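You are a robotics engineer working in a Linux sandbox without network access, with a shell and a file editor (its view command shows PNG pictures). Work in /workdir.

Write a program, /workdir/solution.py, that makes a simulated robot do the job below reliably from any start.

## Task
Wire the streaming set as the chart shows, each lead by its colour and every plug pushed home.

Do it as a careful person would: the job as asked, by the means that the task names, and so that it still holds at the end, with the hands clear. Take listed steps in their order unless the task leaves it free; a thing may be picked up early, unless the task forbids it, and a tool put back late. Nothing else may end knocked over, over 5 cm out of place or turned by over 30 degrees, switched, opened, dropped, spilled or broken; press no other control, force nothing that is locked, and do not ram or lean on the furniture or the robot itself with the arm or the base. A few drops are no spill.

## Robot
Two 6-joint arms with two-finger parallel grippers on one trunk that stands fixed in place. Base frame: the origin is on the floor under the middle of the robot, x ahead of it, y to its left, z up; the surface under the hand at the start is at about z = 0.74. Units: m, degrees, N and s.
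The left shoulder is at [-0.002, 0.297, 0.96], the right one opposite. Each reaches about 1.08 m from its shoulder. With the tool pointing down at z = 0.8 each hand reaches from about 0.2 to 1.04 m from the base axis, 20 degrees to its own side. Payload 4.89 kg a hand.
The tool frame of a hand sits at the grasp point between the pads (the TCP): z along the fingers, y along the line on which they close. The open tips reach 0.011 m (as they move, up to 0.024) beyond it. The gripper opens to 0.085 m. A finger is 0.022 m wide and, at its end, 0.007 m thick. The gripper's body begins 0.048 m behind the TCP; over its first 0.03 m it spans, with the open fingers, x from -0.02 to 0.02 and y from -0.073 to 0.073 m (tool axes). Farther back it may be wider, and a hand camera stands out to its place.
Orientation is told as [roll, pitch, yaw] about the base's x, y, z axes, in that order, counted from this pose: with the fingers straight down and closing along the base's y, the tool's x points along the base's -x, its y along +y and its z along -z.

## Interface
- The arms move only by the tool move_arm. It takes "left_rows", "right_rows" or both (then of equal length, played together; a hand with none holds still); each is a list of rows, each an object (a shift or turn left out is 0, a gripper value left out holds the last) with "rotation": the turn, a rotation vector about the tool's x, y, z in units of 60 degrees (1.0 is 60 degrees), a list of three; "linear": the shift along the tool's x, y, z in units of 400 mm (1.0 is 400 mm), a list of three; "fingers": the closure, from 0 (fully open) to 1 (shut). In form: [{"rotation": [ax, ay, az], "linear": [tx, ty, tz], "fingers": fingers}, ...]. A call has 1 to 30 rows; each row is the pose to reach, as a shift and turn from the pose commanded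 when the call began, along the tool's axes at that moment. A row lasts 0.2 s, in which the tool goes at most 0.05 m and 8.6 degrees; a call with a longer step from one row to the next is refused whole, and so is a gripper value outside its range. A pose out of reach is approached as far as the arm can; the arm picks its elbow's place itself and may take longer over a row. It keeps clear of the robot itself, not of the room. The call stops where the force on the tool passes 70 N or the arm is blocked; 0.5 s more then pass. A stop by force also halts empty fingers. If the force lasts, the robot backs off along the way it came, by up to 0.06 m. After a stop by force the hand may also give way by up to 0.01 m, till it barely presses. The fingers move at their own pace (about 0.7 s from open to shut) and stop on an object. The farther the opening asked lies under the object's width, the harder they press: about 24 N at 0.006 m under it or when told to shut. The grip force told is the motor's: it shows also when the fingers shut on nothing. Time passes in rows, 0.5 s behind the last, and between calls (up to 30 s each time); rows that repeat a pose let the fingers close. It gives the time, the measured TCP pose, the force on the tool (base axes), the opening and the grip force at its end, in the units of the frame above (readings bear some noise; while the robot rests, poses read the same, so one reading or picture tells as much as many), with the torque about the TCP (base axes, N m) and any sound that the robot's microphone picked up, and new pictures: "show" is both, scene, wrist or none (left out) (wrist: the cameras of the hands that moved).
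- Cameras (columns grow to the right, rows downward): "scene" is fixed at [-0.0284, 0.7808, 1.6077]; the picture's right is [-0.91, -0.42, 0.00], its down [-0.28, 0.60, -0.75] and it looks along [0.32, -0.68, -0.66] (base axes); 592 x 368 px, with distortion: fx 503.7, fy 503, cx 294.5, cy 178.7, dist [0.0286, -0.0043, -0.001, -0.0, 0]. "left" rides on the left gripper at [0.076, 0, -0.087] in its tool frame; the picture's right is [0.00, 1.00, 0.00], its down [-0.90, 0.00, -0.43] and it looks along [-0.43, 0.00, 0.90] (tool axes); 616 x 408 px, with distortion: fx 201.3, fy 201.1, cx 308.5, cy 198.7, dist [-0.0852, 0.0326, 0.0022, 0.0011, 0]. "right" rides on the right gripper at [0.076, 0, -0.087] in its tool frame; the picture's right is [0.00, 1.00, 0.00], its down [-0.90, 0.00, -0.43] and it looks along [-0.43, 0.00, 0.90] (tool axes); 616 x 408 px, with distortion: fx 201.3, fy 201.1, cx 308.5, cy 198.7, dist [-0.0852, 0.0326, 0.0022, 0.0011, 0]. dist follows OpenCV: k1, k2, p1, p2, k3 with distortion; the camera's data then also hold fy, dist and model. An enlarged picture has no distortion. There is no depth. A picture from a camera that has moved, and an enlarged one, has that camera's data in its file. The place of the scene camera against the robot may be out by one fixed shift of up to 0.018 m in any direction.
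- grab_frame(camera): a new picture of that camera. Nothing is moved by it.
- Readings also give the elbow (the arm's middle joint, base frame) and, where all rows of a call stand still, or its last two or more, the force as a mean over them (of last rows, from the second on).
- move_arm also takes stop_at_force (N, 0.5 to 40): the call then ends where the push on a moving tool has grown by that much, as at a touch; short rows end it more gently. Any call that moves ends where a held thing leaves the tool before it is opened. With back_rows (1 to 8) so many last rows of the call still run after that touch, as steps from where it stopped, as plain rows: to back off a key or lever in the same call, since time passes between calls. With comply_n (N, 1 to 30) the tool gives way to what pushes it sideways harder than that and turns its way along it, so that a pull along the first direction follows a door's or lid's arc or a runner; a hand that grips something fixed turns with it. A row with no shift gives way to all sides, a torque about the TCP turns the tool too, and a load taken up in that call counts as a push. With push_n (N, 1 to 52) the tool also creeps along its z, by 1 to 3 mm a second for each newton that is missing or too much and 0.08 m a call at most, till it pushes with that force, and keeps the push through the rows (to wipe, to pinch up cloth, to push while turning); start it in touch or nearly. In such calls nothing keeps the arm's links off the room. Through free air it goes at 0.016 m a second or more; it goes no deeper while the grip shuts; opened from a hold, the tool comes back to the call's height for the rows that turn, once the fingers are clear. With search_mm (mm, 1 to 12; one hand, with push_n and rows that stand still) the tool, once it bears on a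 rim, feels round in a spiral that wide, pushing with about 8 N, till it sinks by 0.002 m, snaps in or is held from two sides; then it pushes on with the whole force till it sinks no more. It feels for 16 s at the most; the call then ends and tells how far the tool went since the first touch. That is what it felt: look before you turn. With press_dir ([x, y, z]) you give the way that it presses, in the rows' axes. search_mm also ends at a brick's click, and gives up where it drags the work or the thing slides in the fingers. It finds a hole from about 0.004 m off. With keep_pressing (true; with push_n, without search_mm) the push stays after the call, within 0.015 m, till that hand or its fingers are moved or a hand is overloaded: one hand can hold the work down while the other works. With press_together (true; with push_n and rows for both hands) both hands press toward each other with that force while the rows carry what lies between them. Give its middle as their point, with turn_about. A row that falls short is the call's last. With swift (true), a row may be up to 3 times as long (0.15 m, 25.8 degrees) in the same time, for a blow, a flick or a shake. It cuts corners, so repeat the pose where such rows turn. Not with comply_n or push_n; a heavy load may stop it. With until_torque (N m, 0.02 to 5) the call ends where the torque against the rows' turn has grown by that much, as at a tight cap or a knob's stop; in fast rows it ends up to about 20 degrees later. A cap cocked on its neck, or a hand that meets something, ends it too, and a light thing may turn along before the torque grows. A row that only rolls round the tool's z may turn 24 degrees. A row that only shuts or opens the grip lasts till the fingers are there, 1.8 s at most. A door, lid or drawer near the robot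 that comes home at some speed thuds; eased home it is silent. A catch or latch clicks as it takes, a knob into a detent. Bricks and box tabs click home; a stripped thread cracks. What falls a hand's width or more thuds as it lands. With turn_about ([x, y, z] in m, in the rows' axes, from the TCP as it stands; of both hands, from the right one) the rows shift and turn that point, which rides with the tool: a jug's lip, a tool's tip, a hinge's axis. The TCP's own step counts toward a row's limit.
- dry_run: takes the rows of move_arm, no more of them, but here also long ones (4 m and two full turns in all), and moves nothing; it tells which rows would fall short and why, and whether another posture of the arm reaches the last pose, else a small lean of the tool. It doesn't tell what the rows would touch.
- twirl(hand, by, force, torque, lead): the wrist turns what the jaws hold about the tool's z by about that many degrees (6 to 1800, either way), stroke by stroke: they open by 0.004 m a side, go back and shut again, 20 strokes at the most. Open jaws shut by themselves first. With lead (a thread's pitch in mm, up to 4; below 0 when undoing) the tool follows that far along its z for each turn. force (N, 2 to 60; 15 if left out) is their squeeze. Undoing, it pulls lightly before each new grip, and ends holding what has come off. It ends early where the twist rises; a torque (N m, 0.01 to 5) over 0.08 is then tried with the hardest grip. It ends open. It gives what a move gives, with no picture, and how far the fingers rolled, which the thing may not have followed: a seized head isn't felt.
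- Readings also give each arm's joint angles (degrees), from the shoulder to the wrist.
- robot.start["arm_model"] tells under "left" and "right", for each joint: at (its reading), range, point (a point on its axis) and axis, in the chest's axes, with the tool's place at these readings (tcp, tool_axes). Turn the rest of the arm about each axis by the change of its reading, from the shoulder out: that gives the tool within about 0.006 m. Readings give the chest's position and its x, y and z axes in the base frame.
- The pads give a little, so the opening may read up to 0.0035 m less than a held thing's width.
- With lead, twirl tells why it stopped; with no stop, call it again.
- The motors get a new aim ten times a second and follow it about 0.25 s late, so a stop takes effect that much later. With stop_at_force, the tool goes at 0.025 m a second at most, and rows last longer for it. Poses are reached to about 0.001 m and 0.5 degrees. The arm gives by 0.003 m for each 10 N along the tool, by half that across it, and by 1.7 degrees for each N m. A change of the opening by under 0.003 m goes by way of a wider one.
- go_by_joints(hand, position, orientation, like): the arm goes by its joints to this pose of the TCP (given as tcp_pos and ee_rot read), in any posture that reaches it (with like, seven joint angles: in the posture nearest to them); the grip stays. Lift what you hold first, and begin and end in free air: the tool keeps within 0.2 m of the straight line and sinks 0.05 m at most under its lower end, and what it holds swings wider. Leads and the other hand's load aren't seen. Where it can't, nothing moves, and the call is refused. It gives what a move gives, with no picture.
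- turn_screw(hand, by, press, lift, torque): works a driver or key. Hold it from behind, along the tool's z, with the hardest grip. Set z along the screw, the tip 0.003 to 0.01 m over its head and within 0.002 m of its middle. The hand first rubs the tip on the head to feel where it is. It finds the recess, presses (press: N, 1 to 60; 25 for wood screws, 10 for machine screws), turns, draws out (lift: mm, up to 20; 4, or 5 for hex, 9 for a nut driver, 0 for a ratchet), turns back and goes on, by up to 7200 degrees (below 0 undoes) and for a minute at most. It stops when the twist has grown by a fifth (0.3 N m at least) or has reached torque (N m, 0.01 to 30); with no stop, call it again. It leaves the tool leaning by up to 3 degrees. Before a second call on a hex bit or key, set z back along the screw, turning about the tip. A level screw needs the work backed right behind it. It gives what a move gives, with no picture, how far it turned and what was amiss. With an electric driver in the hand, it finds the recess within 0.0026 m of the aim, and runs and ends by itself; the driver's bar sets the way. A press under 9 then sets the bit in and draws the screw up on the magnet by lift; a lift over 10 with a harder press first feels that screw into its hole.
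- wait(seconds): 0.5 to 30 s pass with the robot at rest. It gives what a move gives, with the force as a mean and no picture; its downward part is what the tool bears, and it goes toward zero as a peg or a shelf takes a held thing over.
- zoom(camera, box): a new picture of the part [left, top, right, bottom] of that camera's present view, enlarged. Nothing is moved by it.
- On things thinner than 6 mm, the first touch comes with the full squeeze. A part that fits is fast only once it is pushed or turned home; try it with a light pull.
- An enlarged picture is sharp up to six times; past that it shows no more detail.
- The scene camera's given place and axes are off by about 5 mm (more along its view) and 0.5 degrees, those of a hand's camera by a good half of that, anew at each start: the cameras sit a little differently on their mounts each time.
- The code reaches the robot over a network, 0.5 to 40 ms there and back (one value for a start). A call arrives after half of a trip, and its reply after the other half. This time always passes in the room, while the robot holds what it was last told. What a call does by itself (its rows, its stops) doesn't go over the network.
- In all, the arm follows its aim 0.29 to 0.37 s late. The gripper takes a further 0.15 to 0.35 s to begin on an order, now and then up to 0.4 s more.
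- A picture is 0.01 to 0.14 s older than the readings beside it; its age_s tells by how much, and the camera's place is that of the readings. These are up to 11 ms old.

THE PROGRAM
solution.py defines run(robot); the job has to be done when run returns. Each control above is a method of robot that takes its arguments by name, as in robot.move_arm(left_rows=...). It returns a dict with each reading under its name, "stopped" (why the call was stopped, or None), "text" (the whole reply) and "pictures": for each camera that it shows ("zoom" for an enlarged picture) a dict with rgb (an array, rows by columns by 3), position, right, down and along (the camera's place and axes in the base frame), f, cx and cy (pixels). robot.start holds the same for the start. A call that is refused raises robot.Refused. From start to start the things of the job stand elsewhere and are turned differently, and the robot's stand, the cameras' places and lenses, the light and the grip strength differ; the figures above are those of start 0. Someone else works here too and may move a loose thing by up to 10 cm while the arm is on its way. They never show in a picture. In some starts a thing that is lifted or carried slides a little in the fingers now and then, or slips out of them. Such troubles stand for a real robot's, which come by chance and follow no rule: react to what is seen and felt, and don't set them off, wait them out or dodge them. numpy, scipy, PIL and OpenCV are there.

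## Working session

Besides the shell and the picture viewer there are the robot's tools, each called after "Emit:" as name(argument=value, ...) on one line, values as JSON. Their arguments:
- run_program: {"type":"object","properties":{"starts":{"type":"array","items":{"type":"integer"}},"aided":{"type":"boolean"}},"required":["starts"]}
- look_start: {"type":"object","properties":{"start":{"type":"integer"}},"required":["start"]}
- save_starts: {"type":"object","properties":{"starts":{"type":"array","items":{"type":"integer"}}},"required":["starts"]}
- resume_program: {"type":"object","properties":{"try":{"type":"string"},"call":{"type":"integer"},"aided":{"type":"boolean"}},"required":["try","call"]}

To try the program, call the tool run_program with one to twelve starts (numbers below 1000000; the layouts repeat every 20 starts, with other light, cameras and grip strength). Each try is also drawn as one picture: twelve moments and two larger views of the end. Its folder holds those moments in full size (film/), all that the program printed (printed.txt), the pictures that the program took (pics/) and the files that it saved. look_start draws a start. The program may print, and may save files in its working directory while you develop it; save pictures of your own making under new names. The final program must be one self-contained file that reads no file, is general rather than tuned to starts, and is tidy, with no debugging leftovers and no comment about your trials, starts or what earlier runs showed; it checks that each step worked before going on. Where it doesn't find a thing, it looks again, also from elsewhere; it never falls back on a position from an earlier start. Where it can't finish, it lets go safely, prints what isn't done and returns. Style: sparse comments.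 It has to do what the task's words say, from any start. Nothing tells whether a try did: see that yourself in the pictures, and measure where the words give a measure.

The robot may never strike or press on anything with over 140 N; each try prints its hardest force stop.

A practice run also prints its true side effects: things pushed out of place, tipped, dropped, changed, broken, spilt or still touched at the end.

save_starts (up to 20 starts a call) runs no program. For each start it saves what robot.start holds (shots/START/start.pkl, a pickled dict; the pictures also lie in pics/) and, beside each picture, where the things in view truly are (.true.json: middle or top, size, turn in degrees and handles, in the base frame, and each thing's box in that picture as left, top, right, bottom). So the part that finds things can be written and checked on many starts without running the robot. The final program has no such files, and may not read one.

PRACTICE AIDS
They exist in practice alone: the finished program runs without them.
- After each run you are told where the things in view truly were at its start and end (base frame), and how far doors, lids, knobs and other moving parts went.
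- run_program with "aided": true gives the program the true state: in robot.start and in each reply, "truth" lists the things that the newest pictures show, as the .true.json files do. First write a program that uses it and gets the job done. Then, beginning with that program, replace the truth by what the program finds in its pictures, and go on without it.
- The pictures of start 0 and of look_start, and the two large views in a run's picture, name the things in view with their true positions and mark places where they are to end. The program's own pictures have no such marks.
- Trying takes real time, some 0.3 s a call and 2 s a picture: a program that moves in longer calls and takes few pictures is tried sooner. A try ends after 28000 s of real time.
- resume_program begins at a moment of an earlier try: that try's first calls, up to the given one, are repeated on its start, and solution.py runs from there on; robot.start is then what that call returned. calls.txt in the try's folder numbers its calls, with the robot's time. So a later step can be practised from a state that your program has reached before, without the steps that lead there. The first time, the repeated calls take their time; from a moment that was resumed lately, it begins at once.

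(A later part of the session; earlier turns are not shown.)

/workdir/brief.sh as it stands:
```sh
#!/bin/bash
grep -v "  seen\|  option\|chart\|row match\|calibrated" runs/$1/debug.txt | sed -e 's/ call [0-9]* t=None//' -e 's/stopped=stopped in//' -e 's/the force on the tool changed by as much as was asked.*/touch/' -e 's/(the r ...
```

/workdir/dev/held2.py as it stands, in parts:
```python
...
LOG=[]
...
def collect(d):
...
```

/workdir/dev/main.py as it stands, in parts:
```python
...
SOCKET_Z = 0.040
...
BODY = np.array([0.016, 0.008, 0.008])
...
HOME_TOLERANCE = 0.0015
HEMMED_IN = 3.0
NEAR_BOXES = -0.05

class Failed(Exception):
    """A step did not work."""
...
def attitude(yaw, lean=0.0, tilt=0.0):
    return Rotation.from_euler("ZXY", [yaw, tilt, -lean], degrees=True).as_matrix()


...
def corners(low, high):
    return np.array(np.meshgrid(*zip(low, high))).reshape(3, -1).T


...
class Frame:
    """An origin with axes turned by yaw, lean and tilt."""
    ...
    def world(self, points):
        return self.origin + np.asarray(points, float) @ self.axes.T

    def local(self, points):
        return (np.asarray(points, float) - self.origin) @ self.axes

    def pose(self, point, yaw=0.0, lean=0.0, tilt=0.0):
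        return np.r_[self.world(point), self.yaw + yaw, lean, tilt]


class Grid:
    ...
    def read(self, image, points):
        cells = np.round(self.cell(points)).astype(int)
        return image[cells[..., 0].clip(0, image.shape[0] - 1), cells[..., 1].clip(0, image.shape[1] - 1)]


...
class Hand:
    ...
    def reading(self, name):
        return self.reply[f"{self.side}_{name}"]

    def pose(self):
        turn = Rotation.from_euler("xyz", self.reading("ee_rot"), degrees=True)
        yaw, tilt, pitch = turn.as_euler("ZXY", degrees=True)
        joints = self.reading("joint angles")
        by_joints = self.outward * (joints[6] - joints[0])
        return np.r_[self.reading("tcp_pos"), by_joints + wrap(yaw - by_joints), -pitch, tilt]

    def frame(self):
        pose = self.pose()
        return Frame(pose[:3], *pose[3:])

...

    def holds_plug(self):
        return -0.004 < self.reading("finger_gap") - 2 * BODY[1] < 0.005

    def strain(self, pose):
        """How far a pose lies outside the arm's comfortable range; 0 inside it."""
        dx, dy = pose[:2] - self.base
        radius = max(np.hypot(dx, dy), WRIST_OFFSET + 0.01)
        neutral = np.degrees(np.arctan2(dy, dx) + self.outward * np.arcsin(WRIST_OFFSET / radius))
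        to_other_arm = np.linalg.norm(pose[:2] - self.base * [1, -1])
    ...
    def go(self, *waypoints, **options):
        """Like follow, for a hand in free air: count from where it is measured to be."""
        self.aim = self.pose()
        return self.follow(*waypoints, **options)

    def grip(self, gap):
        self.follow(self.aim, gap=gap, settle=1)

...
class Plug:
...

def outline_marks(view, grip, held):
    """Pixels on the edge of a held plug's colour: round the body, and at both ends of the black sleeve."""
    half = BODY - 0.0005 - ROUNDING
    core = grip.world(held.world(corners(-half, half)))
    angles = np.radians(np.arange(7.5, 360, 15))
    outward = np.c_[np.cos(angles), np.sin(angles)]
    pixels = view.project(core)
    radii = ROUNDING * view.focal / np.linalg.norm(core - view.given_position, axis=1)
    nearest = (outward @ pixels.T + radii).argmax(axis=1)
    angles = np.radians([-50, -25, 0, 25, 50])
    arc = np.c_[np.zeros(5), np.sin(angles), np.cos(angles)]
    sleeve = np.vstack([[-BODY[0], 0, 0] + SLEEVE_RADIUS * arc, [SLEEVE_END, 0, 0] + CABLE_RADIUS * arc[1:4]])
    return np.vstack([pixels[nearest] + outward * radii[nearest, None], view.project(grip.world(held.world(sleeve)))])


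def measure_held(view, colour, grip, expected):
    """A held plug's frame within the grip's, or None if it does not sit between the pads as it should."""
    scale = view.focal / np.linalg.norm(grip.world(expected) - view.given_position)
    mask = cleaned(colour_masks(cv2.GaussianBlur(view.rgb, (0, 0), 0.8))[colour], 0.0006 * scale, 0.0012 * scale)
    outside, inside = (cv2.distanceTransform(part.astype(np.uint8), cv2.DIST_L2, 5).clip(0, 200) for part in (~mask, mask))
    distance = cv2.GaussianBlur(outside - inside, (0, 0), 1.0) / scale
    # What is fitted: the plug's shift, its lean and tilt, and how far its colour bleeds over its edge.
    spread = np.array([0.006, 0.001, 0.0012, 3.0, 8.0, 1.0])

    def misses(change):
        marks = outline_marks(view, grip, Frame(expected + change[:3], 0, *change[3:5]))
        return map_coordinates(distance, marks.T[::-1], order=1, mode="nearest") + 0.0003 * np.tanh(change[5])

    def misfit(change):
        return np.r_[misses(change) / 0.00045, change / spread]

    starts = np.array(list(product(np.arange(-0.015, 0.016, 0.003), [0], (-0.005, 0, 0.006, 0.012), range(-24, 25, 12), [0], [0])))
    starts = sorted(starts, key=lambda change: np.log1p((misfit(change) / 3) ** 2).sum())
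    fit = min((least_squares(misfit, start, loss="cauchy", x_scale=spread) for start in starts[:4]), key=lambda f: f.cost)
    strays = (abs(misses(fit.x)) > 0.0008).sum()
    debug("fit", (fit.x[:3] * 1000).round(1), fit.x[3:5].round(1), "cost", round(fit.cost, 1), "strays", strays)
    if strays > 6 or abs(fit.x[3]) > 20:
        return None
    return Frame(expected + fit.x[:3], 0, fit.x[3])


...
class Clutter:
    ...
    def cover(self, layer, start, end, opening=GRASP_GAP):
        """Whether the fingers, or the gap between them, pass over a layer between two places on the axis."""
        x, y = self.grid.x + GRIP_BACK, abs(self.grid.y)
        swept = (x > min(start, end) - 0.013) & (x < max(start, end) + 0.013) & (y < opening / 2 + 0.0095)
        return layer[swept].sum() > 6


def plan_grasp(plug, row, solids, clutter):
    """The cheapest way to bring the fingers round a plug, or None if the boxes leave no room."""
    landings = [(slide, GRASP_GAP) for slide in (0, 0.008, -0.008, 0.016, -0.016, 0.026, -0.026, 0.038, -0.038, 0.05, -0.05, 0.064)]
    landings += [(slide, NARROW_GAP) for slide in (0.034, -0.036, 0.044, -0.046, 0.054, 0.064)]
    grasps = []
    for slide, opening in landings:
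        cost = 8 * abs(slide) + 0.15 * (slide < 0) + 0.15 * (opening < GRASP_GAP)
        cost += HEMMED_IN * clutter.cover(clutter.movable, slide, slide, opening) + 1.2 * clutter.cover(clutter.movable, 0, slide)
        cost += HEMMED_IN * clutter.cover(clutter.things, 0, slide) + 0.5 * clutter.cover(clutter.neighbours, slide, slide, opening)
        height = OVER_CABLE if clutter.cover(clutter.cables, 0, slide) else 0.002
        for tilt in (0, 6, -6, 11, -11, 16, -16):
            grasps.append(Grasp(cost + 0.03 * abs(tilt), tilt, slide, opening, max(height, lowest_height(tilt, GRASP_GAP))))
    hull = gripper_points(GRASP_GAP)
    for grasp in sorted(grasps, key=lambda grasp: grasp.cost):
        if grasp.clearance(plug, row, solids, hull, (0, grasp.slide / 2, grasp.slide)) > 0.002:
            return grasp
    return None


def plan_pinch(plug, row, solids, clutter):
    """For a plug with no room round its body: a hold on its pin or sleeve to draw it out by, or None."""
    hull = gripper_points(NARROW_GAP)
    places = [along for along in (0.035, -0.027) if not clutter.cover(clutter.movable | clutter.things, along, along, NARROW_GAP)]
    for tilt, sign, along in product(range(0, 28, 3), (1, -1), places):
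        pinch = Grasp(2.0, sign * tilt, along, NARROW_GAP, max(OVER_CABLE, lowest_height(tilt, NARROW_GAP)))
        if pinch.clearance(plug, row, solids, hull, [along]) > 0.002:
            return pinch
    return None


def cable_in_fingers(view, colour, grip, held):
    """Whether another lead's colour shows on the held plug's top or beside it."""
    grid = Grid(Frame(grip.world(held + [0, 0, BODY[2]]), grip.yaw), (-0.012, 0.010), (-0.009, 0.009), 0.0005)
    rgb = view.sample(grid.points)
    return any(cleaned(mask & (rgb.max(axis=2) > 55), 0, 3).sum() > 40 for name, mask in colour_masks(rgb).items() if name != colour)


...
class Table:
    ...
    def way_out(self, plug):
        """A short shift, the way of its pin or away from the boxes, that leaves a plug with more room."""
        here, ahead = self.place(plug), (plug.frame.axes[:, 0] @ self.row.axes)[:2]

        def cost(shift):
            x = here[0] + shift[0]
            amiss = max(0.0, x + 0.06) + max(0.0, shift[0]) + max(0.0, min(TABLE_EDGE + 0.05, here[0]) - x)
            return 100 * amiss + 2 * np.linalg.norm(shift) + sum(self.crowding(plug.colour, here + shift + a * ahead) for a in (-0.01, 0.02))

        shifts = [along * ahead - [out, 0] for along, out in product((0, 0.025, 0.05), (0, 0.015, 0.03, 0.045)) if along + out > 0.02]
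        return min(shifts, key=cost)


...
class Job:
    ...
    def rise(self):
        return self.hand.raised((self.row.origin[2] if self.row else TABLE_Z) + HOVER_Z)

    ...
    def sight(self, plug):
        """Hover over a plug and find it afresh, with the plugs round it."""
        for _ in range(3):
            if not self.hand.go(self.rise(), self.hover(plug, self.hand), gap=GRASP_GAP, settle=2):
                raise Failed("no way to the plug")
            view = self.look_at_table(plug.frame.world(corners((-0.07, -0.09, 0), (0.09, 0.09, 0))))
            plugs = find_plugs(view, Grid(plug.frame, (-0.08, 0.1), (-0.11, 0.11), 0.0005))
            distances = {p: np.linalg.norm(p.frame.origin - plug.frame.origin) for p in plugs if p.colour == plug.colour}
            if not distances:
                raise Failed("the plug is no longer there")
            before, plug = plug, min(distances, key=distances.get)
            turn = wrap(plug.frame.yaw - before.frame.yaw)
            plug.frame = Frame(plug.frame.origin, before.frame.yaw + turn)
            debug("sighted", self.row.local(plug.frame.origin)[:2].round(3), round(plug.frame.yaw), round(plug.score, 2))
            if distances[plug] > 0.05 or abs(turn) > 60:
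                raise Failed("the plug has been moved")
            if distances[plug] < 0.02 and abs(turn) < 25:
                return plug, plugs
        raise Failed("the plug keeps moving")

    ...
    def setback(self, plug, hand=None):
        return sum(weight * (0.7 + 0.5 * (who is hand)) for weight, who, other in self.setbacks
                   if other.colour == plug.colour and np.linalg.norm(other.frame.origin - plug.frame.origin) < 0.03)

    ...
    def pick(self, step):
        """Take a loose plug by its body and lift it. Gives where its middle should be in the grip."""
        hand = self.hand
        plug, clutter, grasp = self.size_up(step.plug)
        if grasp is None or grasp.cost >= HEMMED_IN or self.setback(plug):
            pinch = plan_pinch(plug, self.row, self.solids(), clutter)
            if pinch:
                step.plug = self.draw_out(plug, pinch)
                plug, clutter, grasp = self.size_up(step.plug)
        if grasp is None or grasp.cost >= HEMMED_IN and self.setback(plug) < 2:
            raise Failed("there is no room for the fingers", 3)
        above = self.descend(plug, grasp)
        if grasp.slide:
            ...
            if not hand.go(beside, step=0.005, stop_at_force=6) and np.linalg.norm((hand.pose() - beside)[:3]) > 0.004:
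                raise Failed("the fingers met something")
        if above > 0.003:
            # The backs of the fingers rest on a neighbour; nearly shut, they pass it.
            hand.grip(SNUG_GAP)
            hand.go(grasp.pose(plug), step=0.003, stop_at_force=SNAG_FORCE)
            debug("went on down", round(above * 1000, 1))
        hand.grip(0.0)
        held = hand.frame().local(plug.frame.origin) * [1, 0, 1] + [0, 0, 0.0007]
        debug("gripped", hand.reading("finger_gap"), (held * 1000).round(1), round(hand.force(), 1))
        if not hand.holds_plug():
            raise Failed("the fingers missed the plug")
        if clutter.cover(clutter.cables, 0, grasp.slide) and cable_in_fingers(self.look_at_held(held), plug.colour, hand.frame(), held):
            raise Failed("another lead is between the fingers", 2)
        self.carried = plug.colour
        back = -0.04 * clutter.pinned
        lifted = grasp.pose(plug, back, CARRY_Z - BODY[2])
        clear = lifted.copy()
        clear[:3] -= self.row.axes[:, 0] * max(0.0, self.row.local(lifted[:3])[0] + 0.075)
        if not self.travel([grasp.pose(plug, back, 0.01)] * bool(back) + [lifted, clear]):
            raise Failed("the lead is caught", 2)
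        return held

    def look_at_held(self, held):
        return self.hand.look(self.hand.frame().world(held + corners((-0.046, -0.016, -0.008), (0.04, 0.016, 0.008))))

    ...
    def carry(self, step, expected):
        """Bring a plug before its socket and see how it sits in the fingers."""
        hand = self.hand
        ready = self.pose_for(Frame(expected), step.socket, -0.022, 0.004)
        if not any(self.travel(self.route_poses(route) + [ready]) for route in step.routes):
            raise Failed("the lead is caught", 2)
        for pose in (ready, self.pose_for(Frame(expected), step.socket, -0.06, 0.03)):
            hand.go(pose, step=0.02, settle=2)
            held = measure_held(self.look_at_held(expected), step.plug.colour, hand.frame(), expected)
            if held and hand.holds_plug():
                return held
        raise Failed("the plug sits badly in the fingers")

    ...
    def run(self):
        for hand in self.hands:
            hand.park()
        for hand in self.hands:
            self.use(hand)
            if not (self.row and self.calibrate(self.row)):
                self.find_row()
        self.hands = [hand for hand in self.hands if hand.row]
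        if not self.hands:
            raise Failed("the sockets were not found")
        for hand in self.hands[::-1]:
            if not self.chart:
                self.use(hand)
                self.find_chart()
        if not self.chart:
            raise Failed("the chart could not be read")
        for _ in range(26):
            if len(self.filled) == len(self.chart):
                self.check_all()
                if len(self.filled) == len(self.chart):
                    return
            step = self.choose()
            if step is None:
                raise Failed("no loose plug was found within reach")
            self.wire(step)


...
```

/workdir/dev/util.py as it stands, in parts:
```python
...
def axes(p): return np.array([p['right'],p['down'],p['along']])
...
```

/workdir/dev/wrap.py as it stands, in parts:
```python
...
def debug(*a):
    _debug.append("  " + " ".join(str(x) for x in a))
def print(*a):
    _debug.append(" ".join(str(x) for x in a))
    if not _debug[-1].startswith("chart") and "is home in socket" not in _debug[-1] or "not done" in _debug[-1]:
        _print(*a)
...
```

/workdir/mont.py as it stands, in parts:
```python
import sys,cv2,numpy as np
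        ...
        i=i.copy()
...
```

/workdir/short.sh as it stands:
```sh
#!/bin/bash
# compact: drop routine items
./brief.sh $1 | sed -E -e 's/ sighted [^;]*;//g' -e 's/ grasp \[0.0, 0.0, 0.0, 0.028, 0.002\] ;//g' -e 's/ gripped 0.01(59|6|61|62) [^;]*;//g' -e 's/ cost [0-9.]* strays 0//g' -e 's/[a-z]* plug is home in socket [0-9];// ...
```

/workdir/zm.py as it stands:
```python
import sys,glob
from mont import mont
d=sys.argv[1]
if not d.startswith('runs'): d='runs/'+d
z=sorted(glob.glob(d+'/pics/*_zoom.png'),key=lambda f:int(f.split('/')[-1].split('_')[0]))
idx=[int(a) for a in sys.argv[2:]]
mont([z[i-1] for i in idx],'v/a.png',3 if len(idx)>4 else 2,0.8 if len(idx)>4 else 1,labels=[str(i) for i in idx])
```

View /workdir/v/b.png

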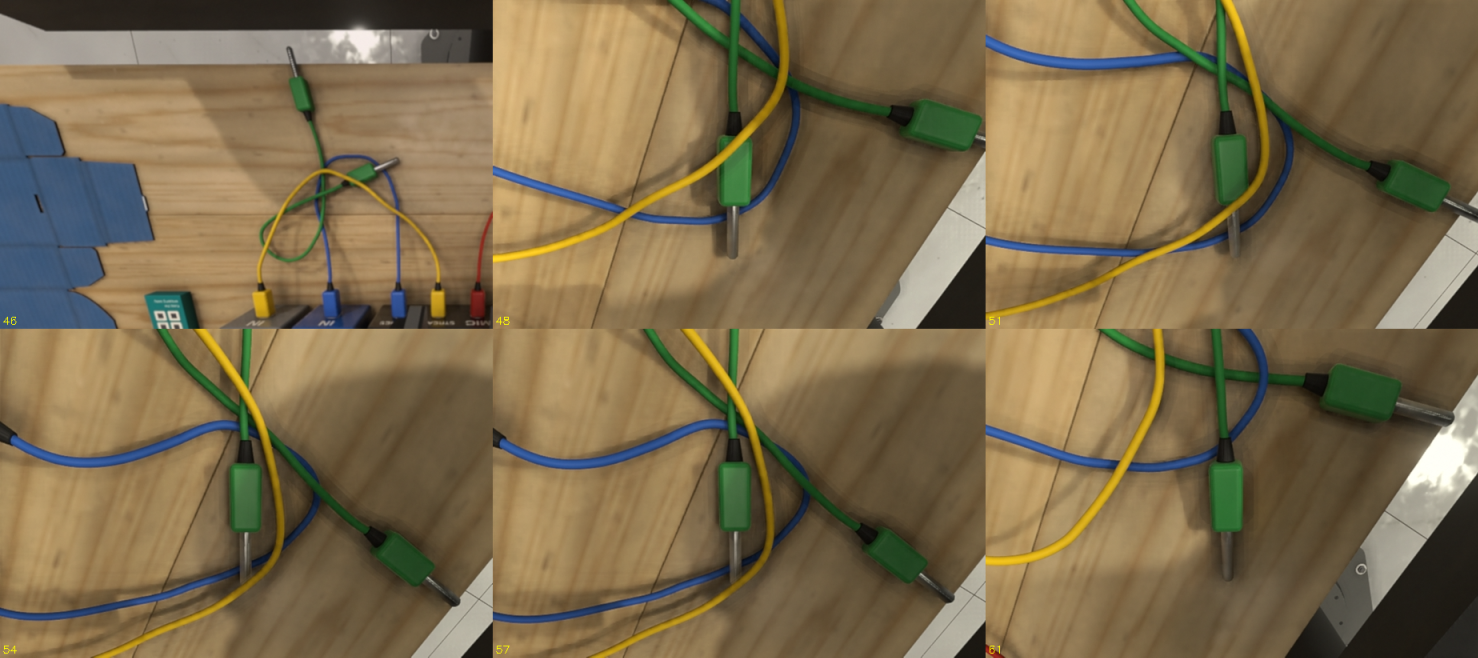

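View /workdir/v/a.png

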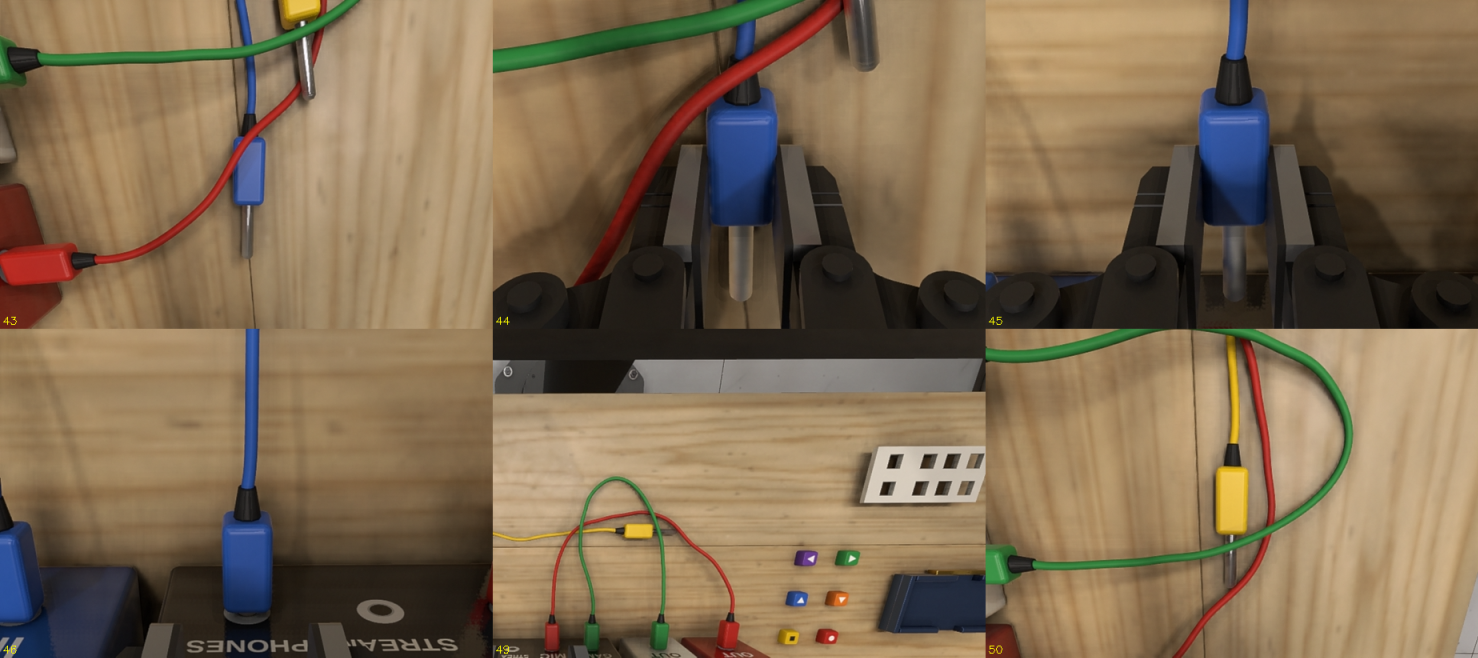

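```bash
cd /workdir && cp dev/main.py dev/main_v4.py && python3 - <<'E'
s=open('dev/main.py').read()
def rep(a,b):
    global s
    assert s.count(a)==1,(s.count(a),a)
    s=s.replace(a,b)
rep('''    def holds_plug(self):
        return -0.004 < self.reading("finger_gap") - 2 * BODY[1] < 0.005
''','''    def holds_plug(self):
        return -0.004 < self.reading("finger_gap") - 2 * BODY[1] < 0.0075

    def plug_roll(self):
        """How far a held plug is rolled from lying flat on the pads, judged by the opening."""
        diagonal = 2 * np.hypot(*BODY[1:])
        return max(0.0, 45 - np.degrees(np.arccos(min(1.0, self.reading("finger_gap") / diagonal))))
''')
rep('''def outline_marks(view, grip, held):''','''def outline_marks(view, grip, held, roll):''')
rep('''    core = grip.world(held.world(corners(-half, half)))''','''    core = grip.world(held.world(corners(-half, half) @ attitude(0, 0, roll).T))''')
rep('''def measure_held(view, colour, grip, expected):''','''def measure_held(view, colour, grip, expected, roll):''')
rep("its lean and tilt, and how far","its lean and roll, and how far")
rep('''outline_marks(view, grip, Frame(expected + change[:3], 0, *change[3:5]))''','''outline_marks(view, grip, Frame(expected + change[:3], 0, change[3]), change[4])''')
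rep('''        return np.r_[misses(change) / 0.00045, change / spread]
''','''        return np.r_[misses(change) / 0.00045, (change - [0, 0, 0, 0, np.copysign(roll, change[4]), 0]) / spread]
''')
rep('''    starts = np.array(list(product(np.arange(-0.015, 0.016, 0.003), [0], (-0.005, 0, 0.006, 0.012), range(-24, 25, 12), [0], [0])))
''','''    rolls = (-roll, roll) if roll > 10 else (0,)
    starts = np.array(list(product(np.arange(-0.015, 0.016, 0.003), [0], (-0.005, 0, 0.006, 0.012), range(-24, 25, 12), rolls, [0])))
''')
rep('''    if strays > 6 or abs(fit.x[3]) > 20:''','''    if strays > 6 or abs(fit.x[3]) > 20 or abs(fit.x[4]) < roll - 20:''')
rep('''            held = measure_held(self.look_at_held(expected), step.plug.colour, hand.frame(), expected)
''','''            held = measure_held(self.look_at_held(expected), step.plug.colour, hand.frame(), expected, hand.plug_roll())
''')
rep('''        held = hand.frame().local(plug.frame.origin) * [1, 0, 1] + [0, 0, 0.0007]
''','''        held = hand.frame().local(plug.frame.origin) * [1, 0, 1] + [0, 0, 0.0007 + hand.reading("finger_gap") / 2 - BODY[1]]
''')
rep('''        if clutter.cover(clutter.cables, 0, grasp.slide) and cable_in_fingers(self.look_at_held(held), plug.colour, hand.frame(), held):
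            raise Failed("another lead is between the fingers", 2)
''','''        wide = hand.plug_roll() > 12
        if wide or clutter.cover(clutter.cables, 0, grasp.slide):
            sight = (self.look_at_held(held), plug.colour, hand.frame(), held)
            if cable_in_fingers(*sight) or wide and measure_held(*sight, hand.plug_roll()) is None:
                raise Failed("another lead is between the fingers", 2)
''')
rep('''        shifts = [along * ahead - [out, 0] for along, out in product((0, 0.025, 0.05), (0, 0.015, 0.03, 0.045)) if along + out > 0.02]
        return min(shifts, key=cost)
''','''        shifts = [along * ahead - [out, 0] for along, out in product((0, 0.025, 0.05), (0, 0.015, 0.03, 0.045))]
        return min((shift for shift in shifts if np.linalg.norm(shift) > 0.02), key=cost)
''')
rep("for along in (0.035, -0.027) if not","for along in (0.035, 0.046, -0.027) if not")
rep("HEMMED_IN = 3.0\n","PLOUGHING, HEMMED_IN = 1.2, 3.0\n")
rep("+ 1.2 * clutter.cover(clutter.movable, 0, slide)","+ PLOUGHING * clutter.cover(clutter.movable, 0, slide)")
rep("if grasp is None or grasp.cost >= HEMMED_IN or self.setback(plug):","if grasp is None or grasp.cost >= PLOUGHING or self.setback(plug):")
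open('dev/main.py','w').write(s)
E
cat dev/main.py dev/wrap.py > solution.py && python3 -c "import ast;ast.parse(open('solution.py').read())"; cat dev/held2.py | head -50; cat dev/replay.py | head -40
```

```text
import sys,re,pickle,glob,numpy as np,cv2,builtins
sys.path.insert(0,'dev');sys.path.insert(0,'.')
LOG=[]
builtins.debug=lambda *a: LOG.append(a)
import main as M
from replay import *
def collect(d):
    R=Replay(d);dbg=open(d+'/debug.txt').read().splitlines()
    out=[];mount={};last=None;colour=None;exp=None
    for l in dbg:
        m=re.match(r' *calibrated (\w+) \d+ [\d.]+ \[(.*?)\]',l)
        if m: mount[m[1]]=np.array(m[2].split(),float)
        m=re.match(r' *next: (\w+)',l)
        if m: colour=m[1]
        m=re.match(r'   \[zoom (\d+) call (\d+)',l)
        if m: last=int(m[2])-1;zi=int(m[1])
        m=re.match(r' *gripped [\d.]+ \[(.*?)\]',l)
        if m: exp=np.array(m[1].split(),float)/1000+[0,0,0.0007]
        if 'unplugged' in l: exp=np.array([0.005,0,-0.0185])
        if l.startswith('  fit '):
            n,kw,r=R.log[last];side=kw['camera']
            h=M.Hand(R,side);h.mount=mount[side];h.reply=[x[2] for x in R.log[:last] if side+'_ee_rot' in x[2]][-1]
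            p=dict(r['pictures']['zoom']);p['rgb']=cv2.imread(R.files[last])[:,:,::-1].copy()
            g=h.frame();tr=[t for t in r.get('truth',[]) if t['name']==colour+' plug']
            t=min([g.local(t['centre']) for t in tr],key=np.linalg.norm)-[0.01,0,0] if tr else None
            out.append(dict(view=M.View(p,h),grip=g,colour=colour,expected=exp,truth=t,name=f'{d[5:]}:{zi}',side=side,line=l))
        if 'entered' in l: out[-1]['entered']=l
    return out
if __name__=='__main__':
    np.set_printoptions(suppress=True,precision=1,linewidth=200)
    E=[];X=[]
    for d in sys.argv[1:]:
        for o in collect(d):
            f=M.measure_held(o['view'],o['colour'],o['grip'],o['expected'])
            if o['truth'] is None or np.linalg.norm(o['truth'])>0.05: continue
            if f: E.append((f.origin-o['truth'])*1000);X.append((o['expected']-o['truth'])*1000)
            print(o['name'],o['side'][0],o['colour'][0],'true-exp',(o['truth']-o['expected'])*1000,'err',f and (f.origin-o['truth'])*1000,f and round(f.lean,1),*LOG[-1][1:],o.get('entered'))
    for A in (np.array(E),np.array(X)): print(A.mean(0).round(2).tolist(),A.std(0).round(2).tolist(),abs(A).max(0))
import pickle,glob,cv2,sys,numpy as np
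class Diverged(BaseException): pass
class Replay:
    class Refused(Exception): pass
    def __init__(s,d):
        s.start,s.log=pickle.load(open(d+'/log.pkl','rb'));s.i=0
        z=sorted(glob.glob(d+'/pics/*_zoom.png'),key=lambda f:int(f.split('/')[-1].split('_')[0]));k=0;s.files={}
        for i,(n,kw,r) in enumerate(s.log):
            if n=='zoom' and k<len(z): s.files[i]=z[k];k+=1
    def __getattr__(s,name):
        def call(**kw):
            if s.i>=len(s.log) or s.log[s.i][0]!=name: raise Diverged(f'{s.i} {name}')
            r=s.log[s.i][2]
            if name=='zoom': r['pictures']['zoom']['rgb']=cv2.imread(s.files[s.i])[:,:,::-1].copy();s.file=s.files[s.i]
            s.i+=1;return r
        return call
```

```bash
cd /workdir && sed -i "s/out.append(dict(view=M.View(p,h),/out.append(dict(roll=h.plug_roll(),view=M.View(p,h),/" dev/held2.py && cat > dev/held3.py <<'E'
import sys
from held2 import *
import main_v4 as O
np.set_printoptions(suppress=True,precision=1,linewidth=200)
D=[]
for d in sys.argv[1:]:
    for o in collect(d):
        a=O.measure_held(o['view'],o['colour'],o['grip'],o['expected']);la=LOG[-1]
        b=M.measure_held(o['view'],o['colour'],o['grip'],o['expected'],o['roll']);lb=LOG[-1]
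        if a is None or b is None or np.abs(a.world([.046,0,0])-b.world([.046,0,0])).max()>0.0004: print(o['name'],round(o['roll']),la[1:],lb[1:])
        else: D.append((a.world([.046,0,0])-b.world([.046,0,0]))*1000)
print(len(D),np.abs(D).max(0))
E
python3 dev/held3.py runs/016_start5{4,7,9} runs/017_start{61,67,68,79}
```

```text
58 [0.2 0.  0.1]
```

Emit:
run_program(starts=[61,68])

```text
start 61: the program ran to its end; ended at 624 s after 290 calls; force stops 0; side effects: none; picture: runs/018_start61/film.png
truly, at the start (base frame, m): red lead middle [0.392, -0.119, 0.743]; red plug middle [0.419, 0.082, 0.748], turned 88.0 degrees; red plug middle [0.367, -0.32, 0.748], turned 83.0 degrees; green lead middle [0.297, 0.09, 0.743]; green plug middle [0.284, 0.299, 0.748], turned 107.0 degrees; green plug middle [0.311, -0.118, 0.748], turned 116.0 degrees; blue lead middle [0.391, -0.012, 0.744]; blue plug middle [0.384, 0.197, 0.748], turned 94.0 degrees; blue plug middle [0.41, -0.219, 0.748], turned 98.0 degrees; yellow lead middle [0.27, -0.108, 0.743]; yellow plug middle [0.308, 0.097, 0.748], turned 76.0 degrees; yellow plug middle [0.233, -0.314, 0.748], turned 109.0 degrees; yellow keycap middle [0.47, 0.315, 0.746], turned -90.0 degrees; silver knob middle [0.525, 0.34, 0.748], turned -90.0 degrees; blue keycap middle [0.42, 0.315, 0.746], turned -90.0 degrees; red keycap middle [0.47, 0.365, 0.746], turned -90.0 degrees
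truly, at the end (base frame, m): red lead middle [0.415, 0.089, 0.76]; red plug middle [0.464, 0.008, 0.78], turned 90.0 degrees; red plug middle [0.464, 0.213, 0.78], turned 145.0 degrees; green lead middle [0.35, 0.082, 0.76]; green plug middle [0.464, 0.054, 0.78], turned -59.0 degrees; green plug middle [0.464, 0.133, 0.78], turned -90.0 degrees; blue lead middle [0.35, -0.116, 0.759]; blue plug middle [0.464, -0.084, 0.78], turned 52.0 degrees; blue plug middle [0.464, -0.163, 0.78], turned 161.0 degrees; yellow lead middle [0.359, -0.146, 0.763]; yellow plug middle [0.464, -0.038, 0.78], turned 136.0 degrees; yellow plug middle [0.464, -0.243, 0.78], turned 100.0 degrees
truly, parts that move: blue mailer left inner wall turns from 90 (shut) to 0 (open) degrees: -0 at the start, -0 to -0 on the way, -0 at the end; blue mailer left wall top turns from 90 (shut) to 0 (open) degrees: -0 at the start, -0 to -0 on the way, -0 at the end; blue mailer left back ear turns from 90 (shut) to 0 (open) degrees: 0 at the start, 0 to 0 on the way, 0 at the end; blue mailer left outer wall turns from 90 (shut) to 0 (open) degrees: -0 at the start, -0 to -0 on the way, -0 at the end
red plug: the plug is no longer there
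red plug: the plug is no longer there
red plug: the plug is no longer there
all plugs are home

start 68: the program ran to its end; ended at 610 s after 284 calls; force stops 0; side effects: none; picture: runs/018_start68/film.png
truly, at the start (base frame, m): red lead middle [0.34, -0.144, 0.743]; red plug middle [0.345, 0.065, 0.748], turned 117.0 degrees; red plug middle [0.335, -0.353, 0.748], turned 105.0 degrees; green lead middle [0.254, -0.196, 0.744]; green plug middle [0.235, 0.01, 0.748], turned 101.0 degrees; green plug middle [0.246, -0.405, 0.748], turned 21.0 degrees; blue lead middle [0.398, -0.173, 0.743]; blue plug middle [0.39, 0.036, 0.748], turned 98.0 degrees; blue plug middle [0.408, -0.382, 0.748], turned 124.0 degrees; yellow lead middle [0.264, -0.063, 0.744]; yellow plug middle [0.263, 0.145, 0.748], turned 108.0 degrees; yellow plug middle [0.265, -0.273, 0.748], turned 89.0 degrees; keycap box middle [0.495, -0.485, 0.748], turned -90.0 degrees; blue mailer left inner wall middle [0.341, -0.518, 0.741], turned to -0.0 degrees (shut 90.0, open 0.0); blue mailer left lid wing middle [0.498, -0.6, 0.741], turned to 0.0 degrees (shut 90.0, open 0.0); blue mailer left back ear middle [0.419, -0.591, 0.741], turned to 0.0 degrees (shut 90.0, open 0.0)
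truly, at the end (base frame, m): red lead middle [0.362, 0.006, 0.756]; red plug middle [0.464, 0.113, 0.78], turned 59.0 degrees; red plug middle [0.464, -0.092, 0.78], turned -170.0 degrees; green lead middle [0.392, -0.054, 0.767]; green plug middle [0.464, 0.033, 0.78], turned 47.0 degrees; green plug middle [0.464, -0.046, 0.78], turned -90.0 degrees; blue lead middle [0.349, -0.228, 0.76]; blue plug middle [0.464, -0.184, 0.78], turned -131.0 degrees; blue plug middle [0.464, -0.263, 0.78], turned -44.0 degrees; yellow lead middle [0.384, -0.203, 0.773]; yellow plug middle [0.464, -0.138, 0.78], turned 51.0 degrees; yellow plug middle [0.464, -0.343, 0.78], turned 103.0 degrees
truly, parts that move: blue mailer left inner wall turns from 90 (shut) to 0 (open) degrees: -0 at the start, -0 to -0 on the way, -0 at the end; blue mailer left lid wing turns from 90 (shut) to 0 (open) degrees: 0 at the start, 0 to 0 on the way, 0 at the end; blue mailer left back ear turns from 90 (shut) to 0 (open) degrees: 0 at the start, 0 to 0 on the way, 0 at the end; blue mailer left wall top turns from 90 (shut) to 0 (open) degrees: -0 at the start, -0 to -0 on the way, -0 at the end; blue mailer left outer wall turns from 90 (shut) to 0 (open) degrees: -0 at the start, -0 to -0 on the way, -0 at the end; blue mailer left front ear turns from 90 (shut) to 0 (open) degrees: -0 at the start, -0 to -0 on the way, -0 at the end
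yellow plug: the plug sits badly in the fingers
all plugs are home
```

```bash
cd /workdir; ./short.sh 018_start61 | sed -n 4,11p; echo; ./short.sh 018_start68 | sed -n 6,20p; grep -n "seen red" runs/018_start61/debug.txt | sed -n 8,40p
```

```text
 red [-0.103 -0.299] 0 left [-0.14 0.09 0.46 55. ] 2.92;{26}{27} 3.7; T 15.8; T 22.6;{28} out -0.2;{29}{30}
 red [-0.191 0.012] 3 left [-0.12 0.06 0.2 0. ] 0.0;{31}red plug: the plug is no longer there;{32}{33}
 red [-0.19 0.013] 3 right [-0.12 0.06 0.2 0. ] 0.9;{34}red plug: the plug is no longer there;{35}{36}
 red [-0.19 0.013] 3 right [-0.12 0.06 0.2 0. ] 1.9;{37}red plug: the plug is no longer there;{38}{39}
 red [-0.016 0.228] 0 right [-0.14 0.09 0.46 55. ] 1.12 0; [call 137 t=256.6 stopped=None ['heard: pop']]; unplugged 1.4;{40} 3.6; T 12.8; T 16.2; T 22.8;{41} out -1.0;{42}{43}
 red [-0.161 0.021] 3 right [-0.12 0.06 0.2 0. ] 0.0;{44} grasp [0.0, 0.0, 0.0, 0.028, 0.0047] ; gripped 0.0158 [ 3.2 0. -20.5] 0.5;{45}{46} fit [ 0.5 -0.3 2.9] [ 8.7 -0.5] cost 4.5 strays 1; 4.3; T 17.3; T 22.1;{47} out -0.3;{48}{49}
 yellow [-0.165 0.104] 4 right [-0.1 -0.18 0.46 70. ] 2.92;{50} grasp [0.0, 0.0, 0.0, 0.028, 0.0047] ;{51}{52} 6.3; T 21.3;{53} out -0.1;{54}{55}
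 yellow [-0.135 -0.232] 7 left [-0.12 -0.19 0.2 0. ] 0.2;{56}{57} 5.2; T 14.7; T 18.6; T 27.7;{58} out -0.4;{59}{60}

 yellow [-0.207 0.253] 4 right [-0.09 -0.19 0.46 75. ] 7.51;{37}{38} 6.5; T 17.7; T 23.9;{39} out -0.1;{40}{41}
 yellow [-0.093 -0.232] 7 left [-0.12 -0.19 0.2 0. ] 1.7;{42} grasp [1.504, 0.0, 0.038, 0.028, 0.0047] ; pinch [2.0, 0.0, 0.035, 0.013, 0.0047] [-0.045 -0. ]; pinched 0.0067 1.3;{43}{44} grasp [1.504, 0.0, 0.038, 0.028, 0.0047] pinned; gripped 0.0163 [ 2.9 0. -19.1] 0.7;{45}{46} fit [-16.8 -0.6 -1.4] [-2.3 -7.5] cost 17.3 strays 8;{47} fit [-18. -0.5 0.3] [-2.9 -7.6] cost 18.4 strays 9;yellow plug: the plug sits badly in the fingers;{48}{49}
 yellow [-0.102 -0.288] 7 left [-0.12 -0.19 0.2 0. ] 4.11;{50} grasp [1.264, 0.0, 0.008, 0.028, 0.0047] ; pinch [2.0, 0.0, 0.035, 0.013, 0.0047] [ 0.001 -0.02 ]; pinched 0.0064 1.4; [call 212 t=457.6 stopped=None ['left hand out of reach, approached as far as the arm can: row 4 (row 4: joint 3 at its end (1 is;{51}{52} 4.8; T 14.5; T 17.4; T 23.5;{53} out -0.1;{54}{55}
 green [-0.226 -0.104] 1 left [-0.08 0.15 0.07 0. ] 3.16;{56} gripped 0.0156 [ 2.9 0. -19.5] 0.9;{57} 4.5; F 17.9; T 20.3;{58} out -0.2;{59}{60}
 green [-0.184 -0.16 ] 2 left [-0.12 0.11 0.2 0. ] 1.8;{61} gripped 0.0158 [ 2.9 0. -16.9] 0.5;{62} 4.4; T 14.4; T 18.5; T 24.1;{63} out -0.2;{64} final [-0.1, -0.3, -0.3, 0.0];{65} final [0.3, 0.3, 0.7, 0.5];all plugs are home;
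107:  seen red [-0.044  0.375] -180 0.59
108:  seen red [-0.009  0.375] 3 0.61
120:  seen red [-0.044 -0.074] 30 1.28
136:  seen red [-0.103 -0.299] -87 1.2
140:  seen red [-0.05   0.087] 94 1.28
141:  seen red [-0.044  0.375] -180 0.59
142:  seen red [-0.009  0.375] 0 0.62
189:  seen red [-0.003 -0.   ] 2 1.24
203:  seen red [-0.191  0.013] 56 1.02
207:  seen red [-0.191  0.012] 56 1.04
208:  seen red [-0.044  0.375] -180 0.59
209:  seen red [-0.01   0.374] 0 0.62
220:  seen red [ 0.012 -0.005] 9 0.79
225:  seen red [-0.19   0.013] 56 1.03
229:  seen red [-0.191  0.012] 56 1.03
230:  seen red [-0.044  0.375] -180 0.59
231:  seen red [-0.009  0.374] 4 0.6
242:  seen red [ 0.01  -0.005] 10 0.8
247:  seen red [-0.19   0.013] 52 1.04
251:  seen red [-0.19   0.014] 56 1.04
252:  seen red [-0.043  0.377] -180 0.62
253:  seen red [-0.007  0.377] -3 0.61
264:  seen red [ 0.01  -0.002] 8 0.79
269:  seen red [-0.19   0.014] 56 1.04
273:  seen red [-0.19   0.013] 56 1.04
274:  seen red [-0.043  0.377] -180 0.61
275:  seen red [-0.008  0.377] 2 0.61
298:  seen red [-0.161  0.021] 116 1.18
302:  seen red [-0.161  0.021] 116 1.17
303:  seen red [-0.043  0.377] -180 0.62
304:  seen red [-0.001  0.376] -92 0.6
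315:  seen red [ 0.001 -0.   ] 0 1.18
333:  seen red [-0.043  0.377] -182 0.61
```

```bash
cd /workdir && python3 zm.py 018_start61 30 31 34 44 && cp v/a.png v/b.png && python3 zm.py 018_start68 42 43 44 45 46 47
```

```text
(no output)
```

View /workdir/v/b.png

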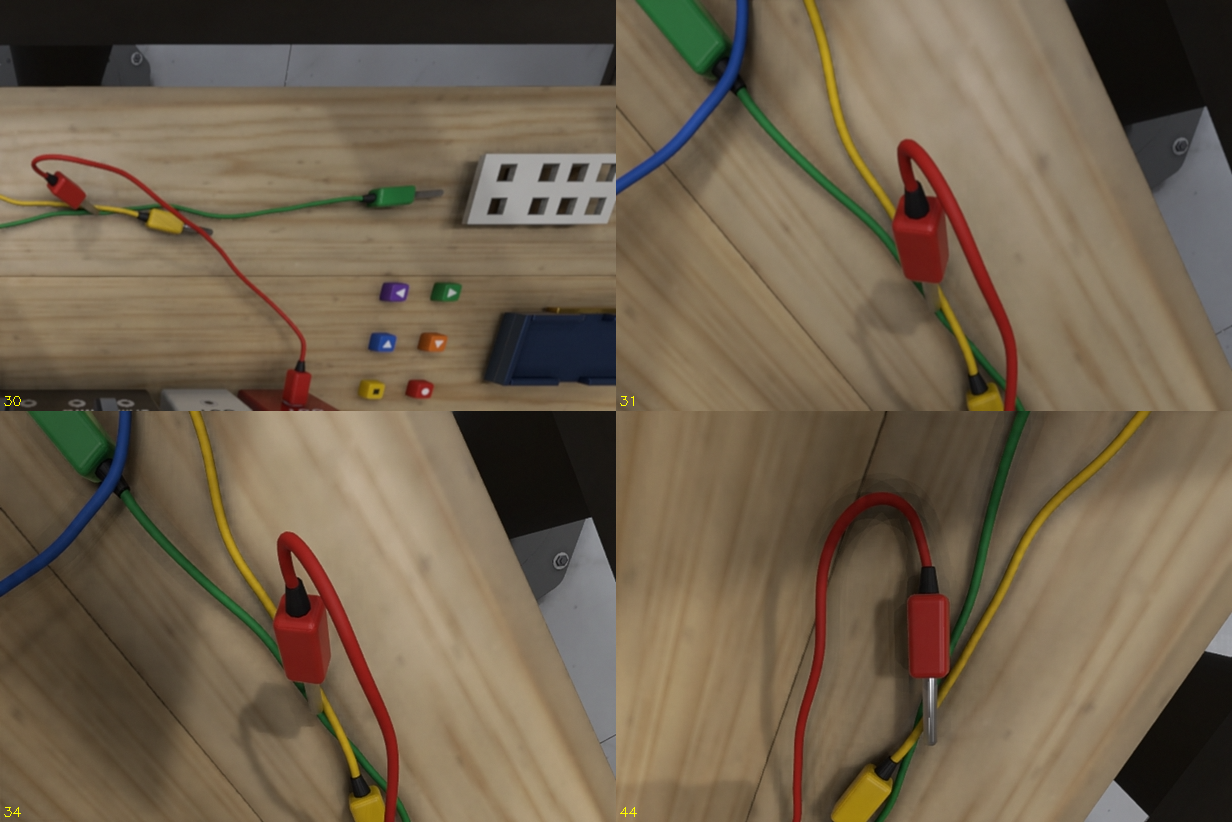

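View /workdir/v/a.png

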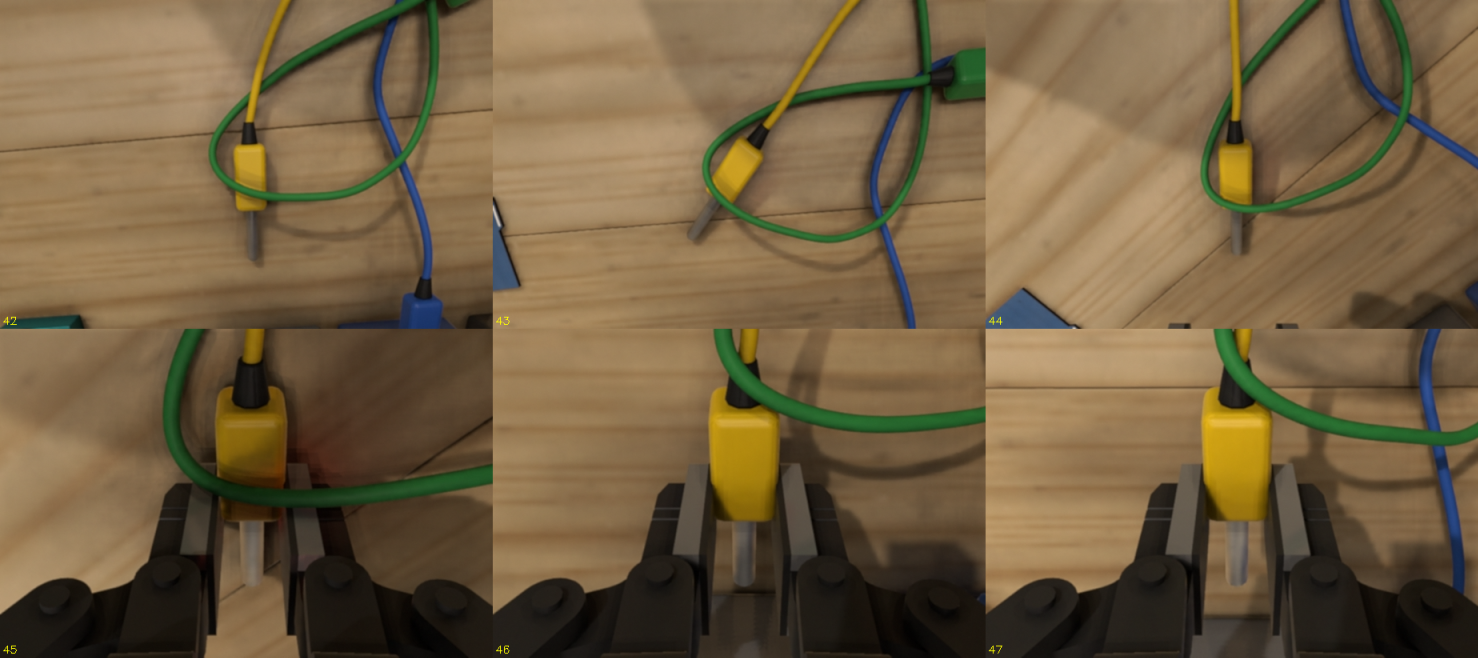

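```bash
cd /workdir && python3 - <<'E'
s=open('dev/main.py').read()
def rep(a,b):
    global s
    assert s.count(a)==1,(s.count(a),a)
    s=s.replace(a,b)
rep('raise Failed("the plug is no longer there")','raise Failed("the plug is not seen lying there", 1.5)')
rep("for _ in range(26):","for _ in range(32):")
open('dev/main.py','w').write(s)
E
cat > dev/faults.py <<'E'


_insert, _wire, _carry, _travel = Job.insert, Job.wire, Job.carry, Job.travel
_n = Counter()
def insert(self, held, socket):
    _insert(self, held, socket)
    _n['insert'] += 1
    if _n['insert'] == 1:
        hand = self.hand
        axis = np.array([0, self.socket_y[socket], SOCKET_Z]); p = hand.pose(); local = self.row.local(p[:3]) - axis
        poses = [np.r_[self.row.world(axis + attitude(0, 0, t) @ local), p[3], p[4], t] for t in (11, 22, 33, 44)]
        hand.go(*poses, step=0.005, stop_at_force=25)
        hand.grip(0.032)
        hand.go(hand.pose() + np.r_[hand.frame().axes[:, 2] * 0.07, 0, 0, 0], step=0.01)
        hand.go(self.rise() * [1, 1, 1, 1, 0, 0])
def wire(self, step):
    _wire(self, step)
    _n['wire'] += 1
    if _n['wire'] == 1:
        self.misses[step.plug.colour] = 3
def carry(self, step, expected):
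    _n['carry'] += 1
    debug("gap", self.hand.reading("finger_gap"))
    _n['drop'] = _n['carry'] in (3, 6, 9)
    return _carry(self, step, expected)
def travel(self, poses):
    if _n['drop']:
        _n['drop'] = False
        k = int(np.argmax([p[2] for p in poses])) + 1
        if not _travel(self, poses[:k]):
            return False
        debug("STAGED DROP at", self.row.local(self.hand.pose()[:3]).round(2))
        self.hand.grip(0.03); self.hand.grip(0.0)
        poses = poses[k:]
    return _travel(self, poses)
Job.insert, Job.wire, Job.carry, Job.travel = insert, wire, carry, travel
E
cat dev/main.py dev/wrap.py dev/faults.py > solution.py && python3 -c "import ast;ast.parse(open('solution.py').read())"
```

```text
(no output)
```

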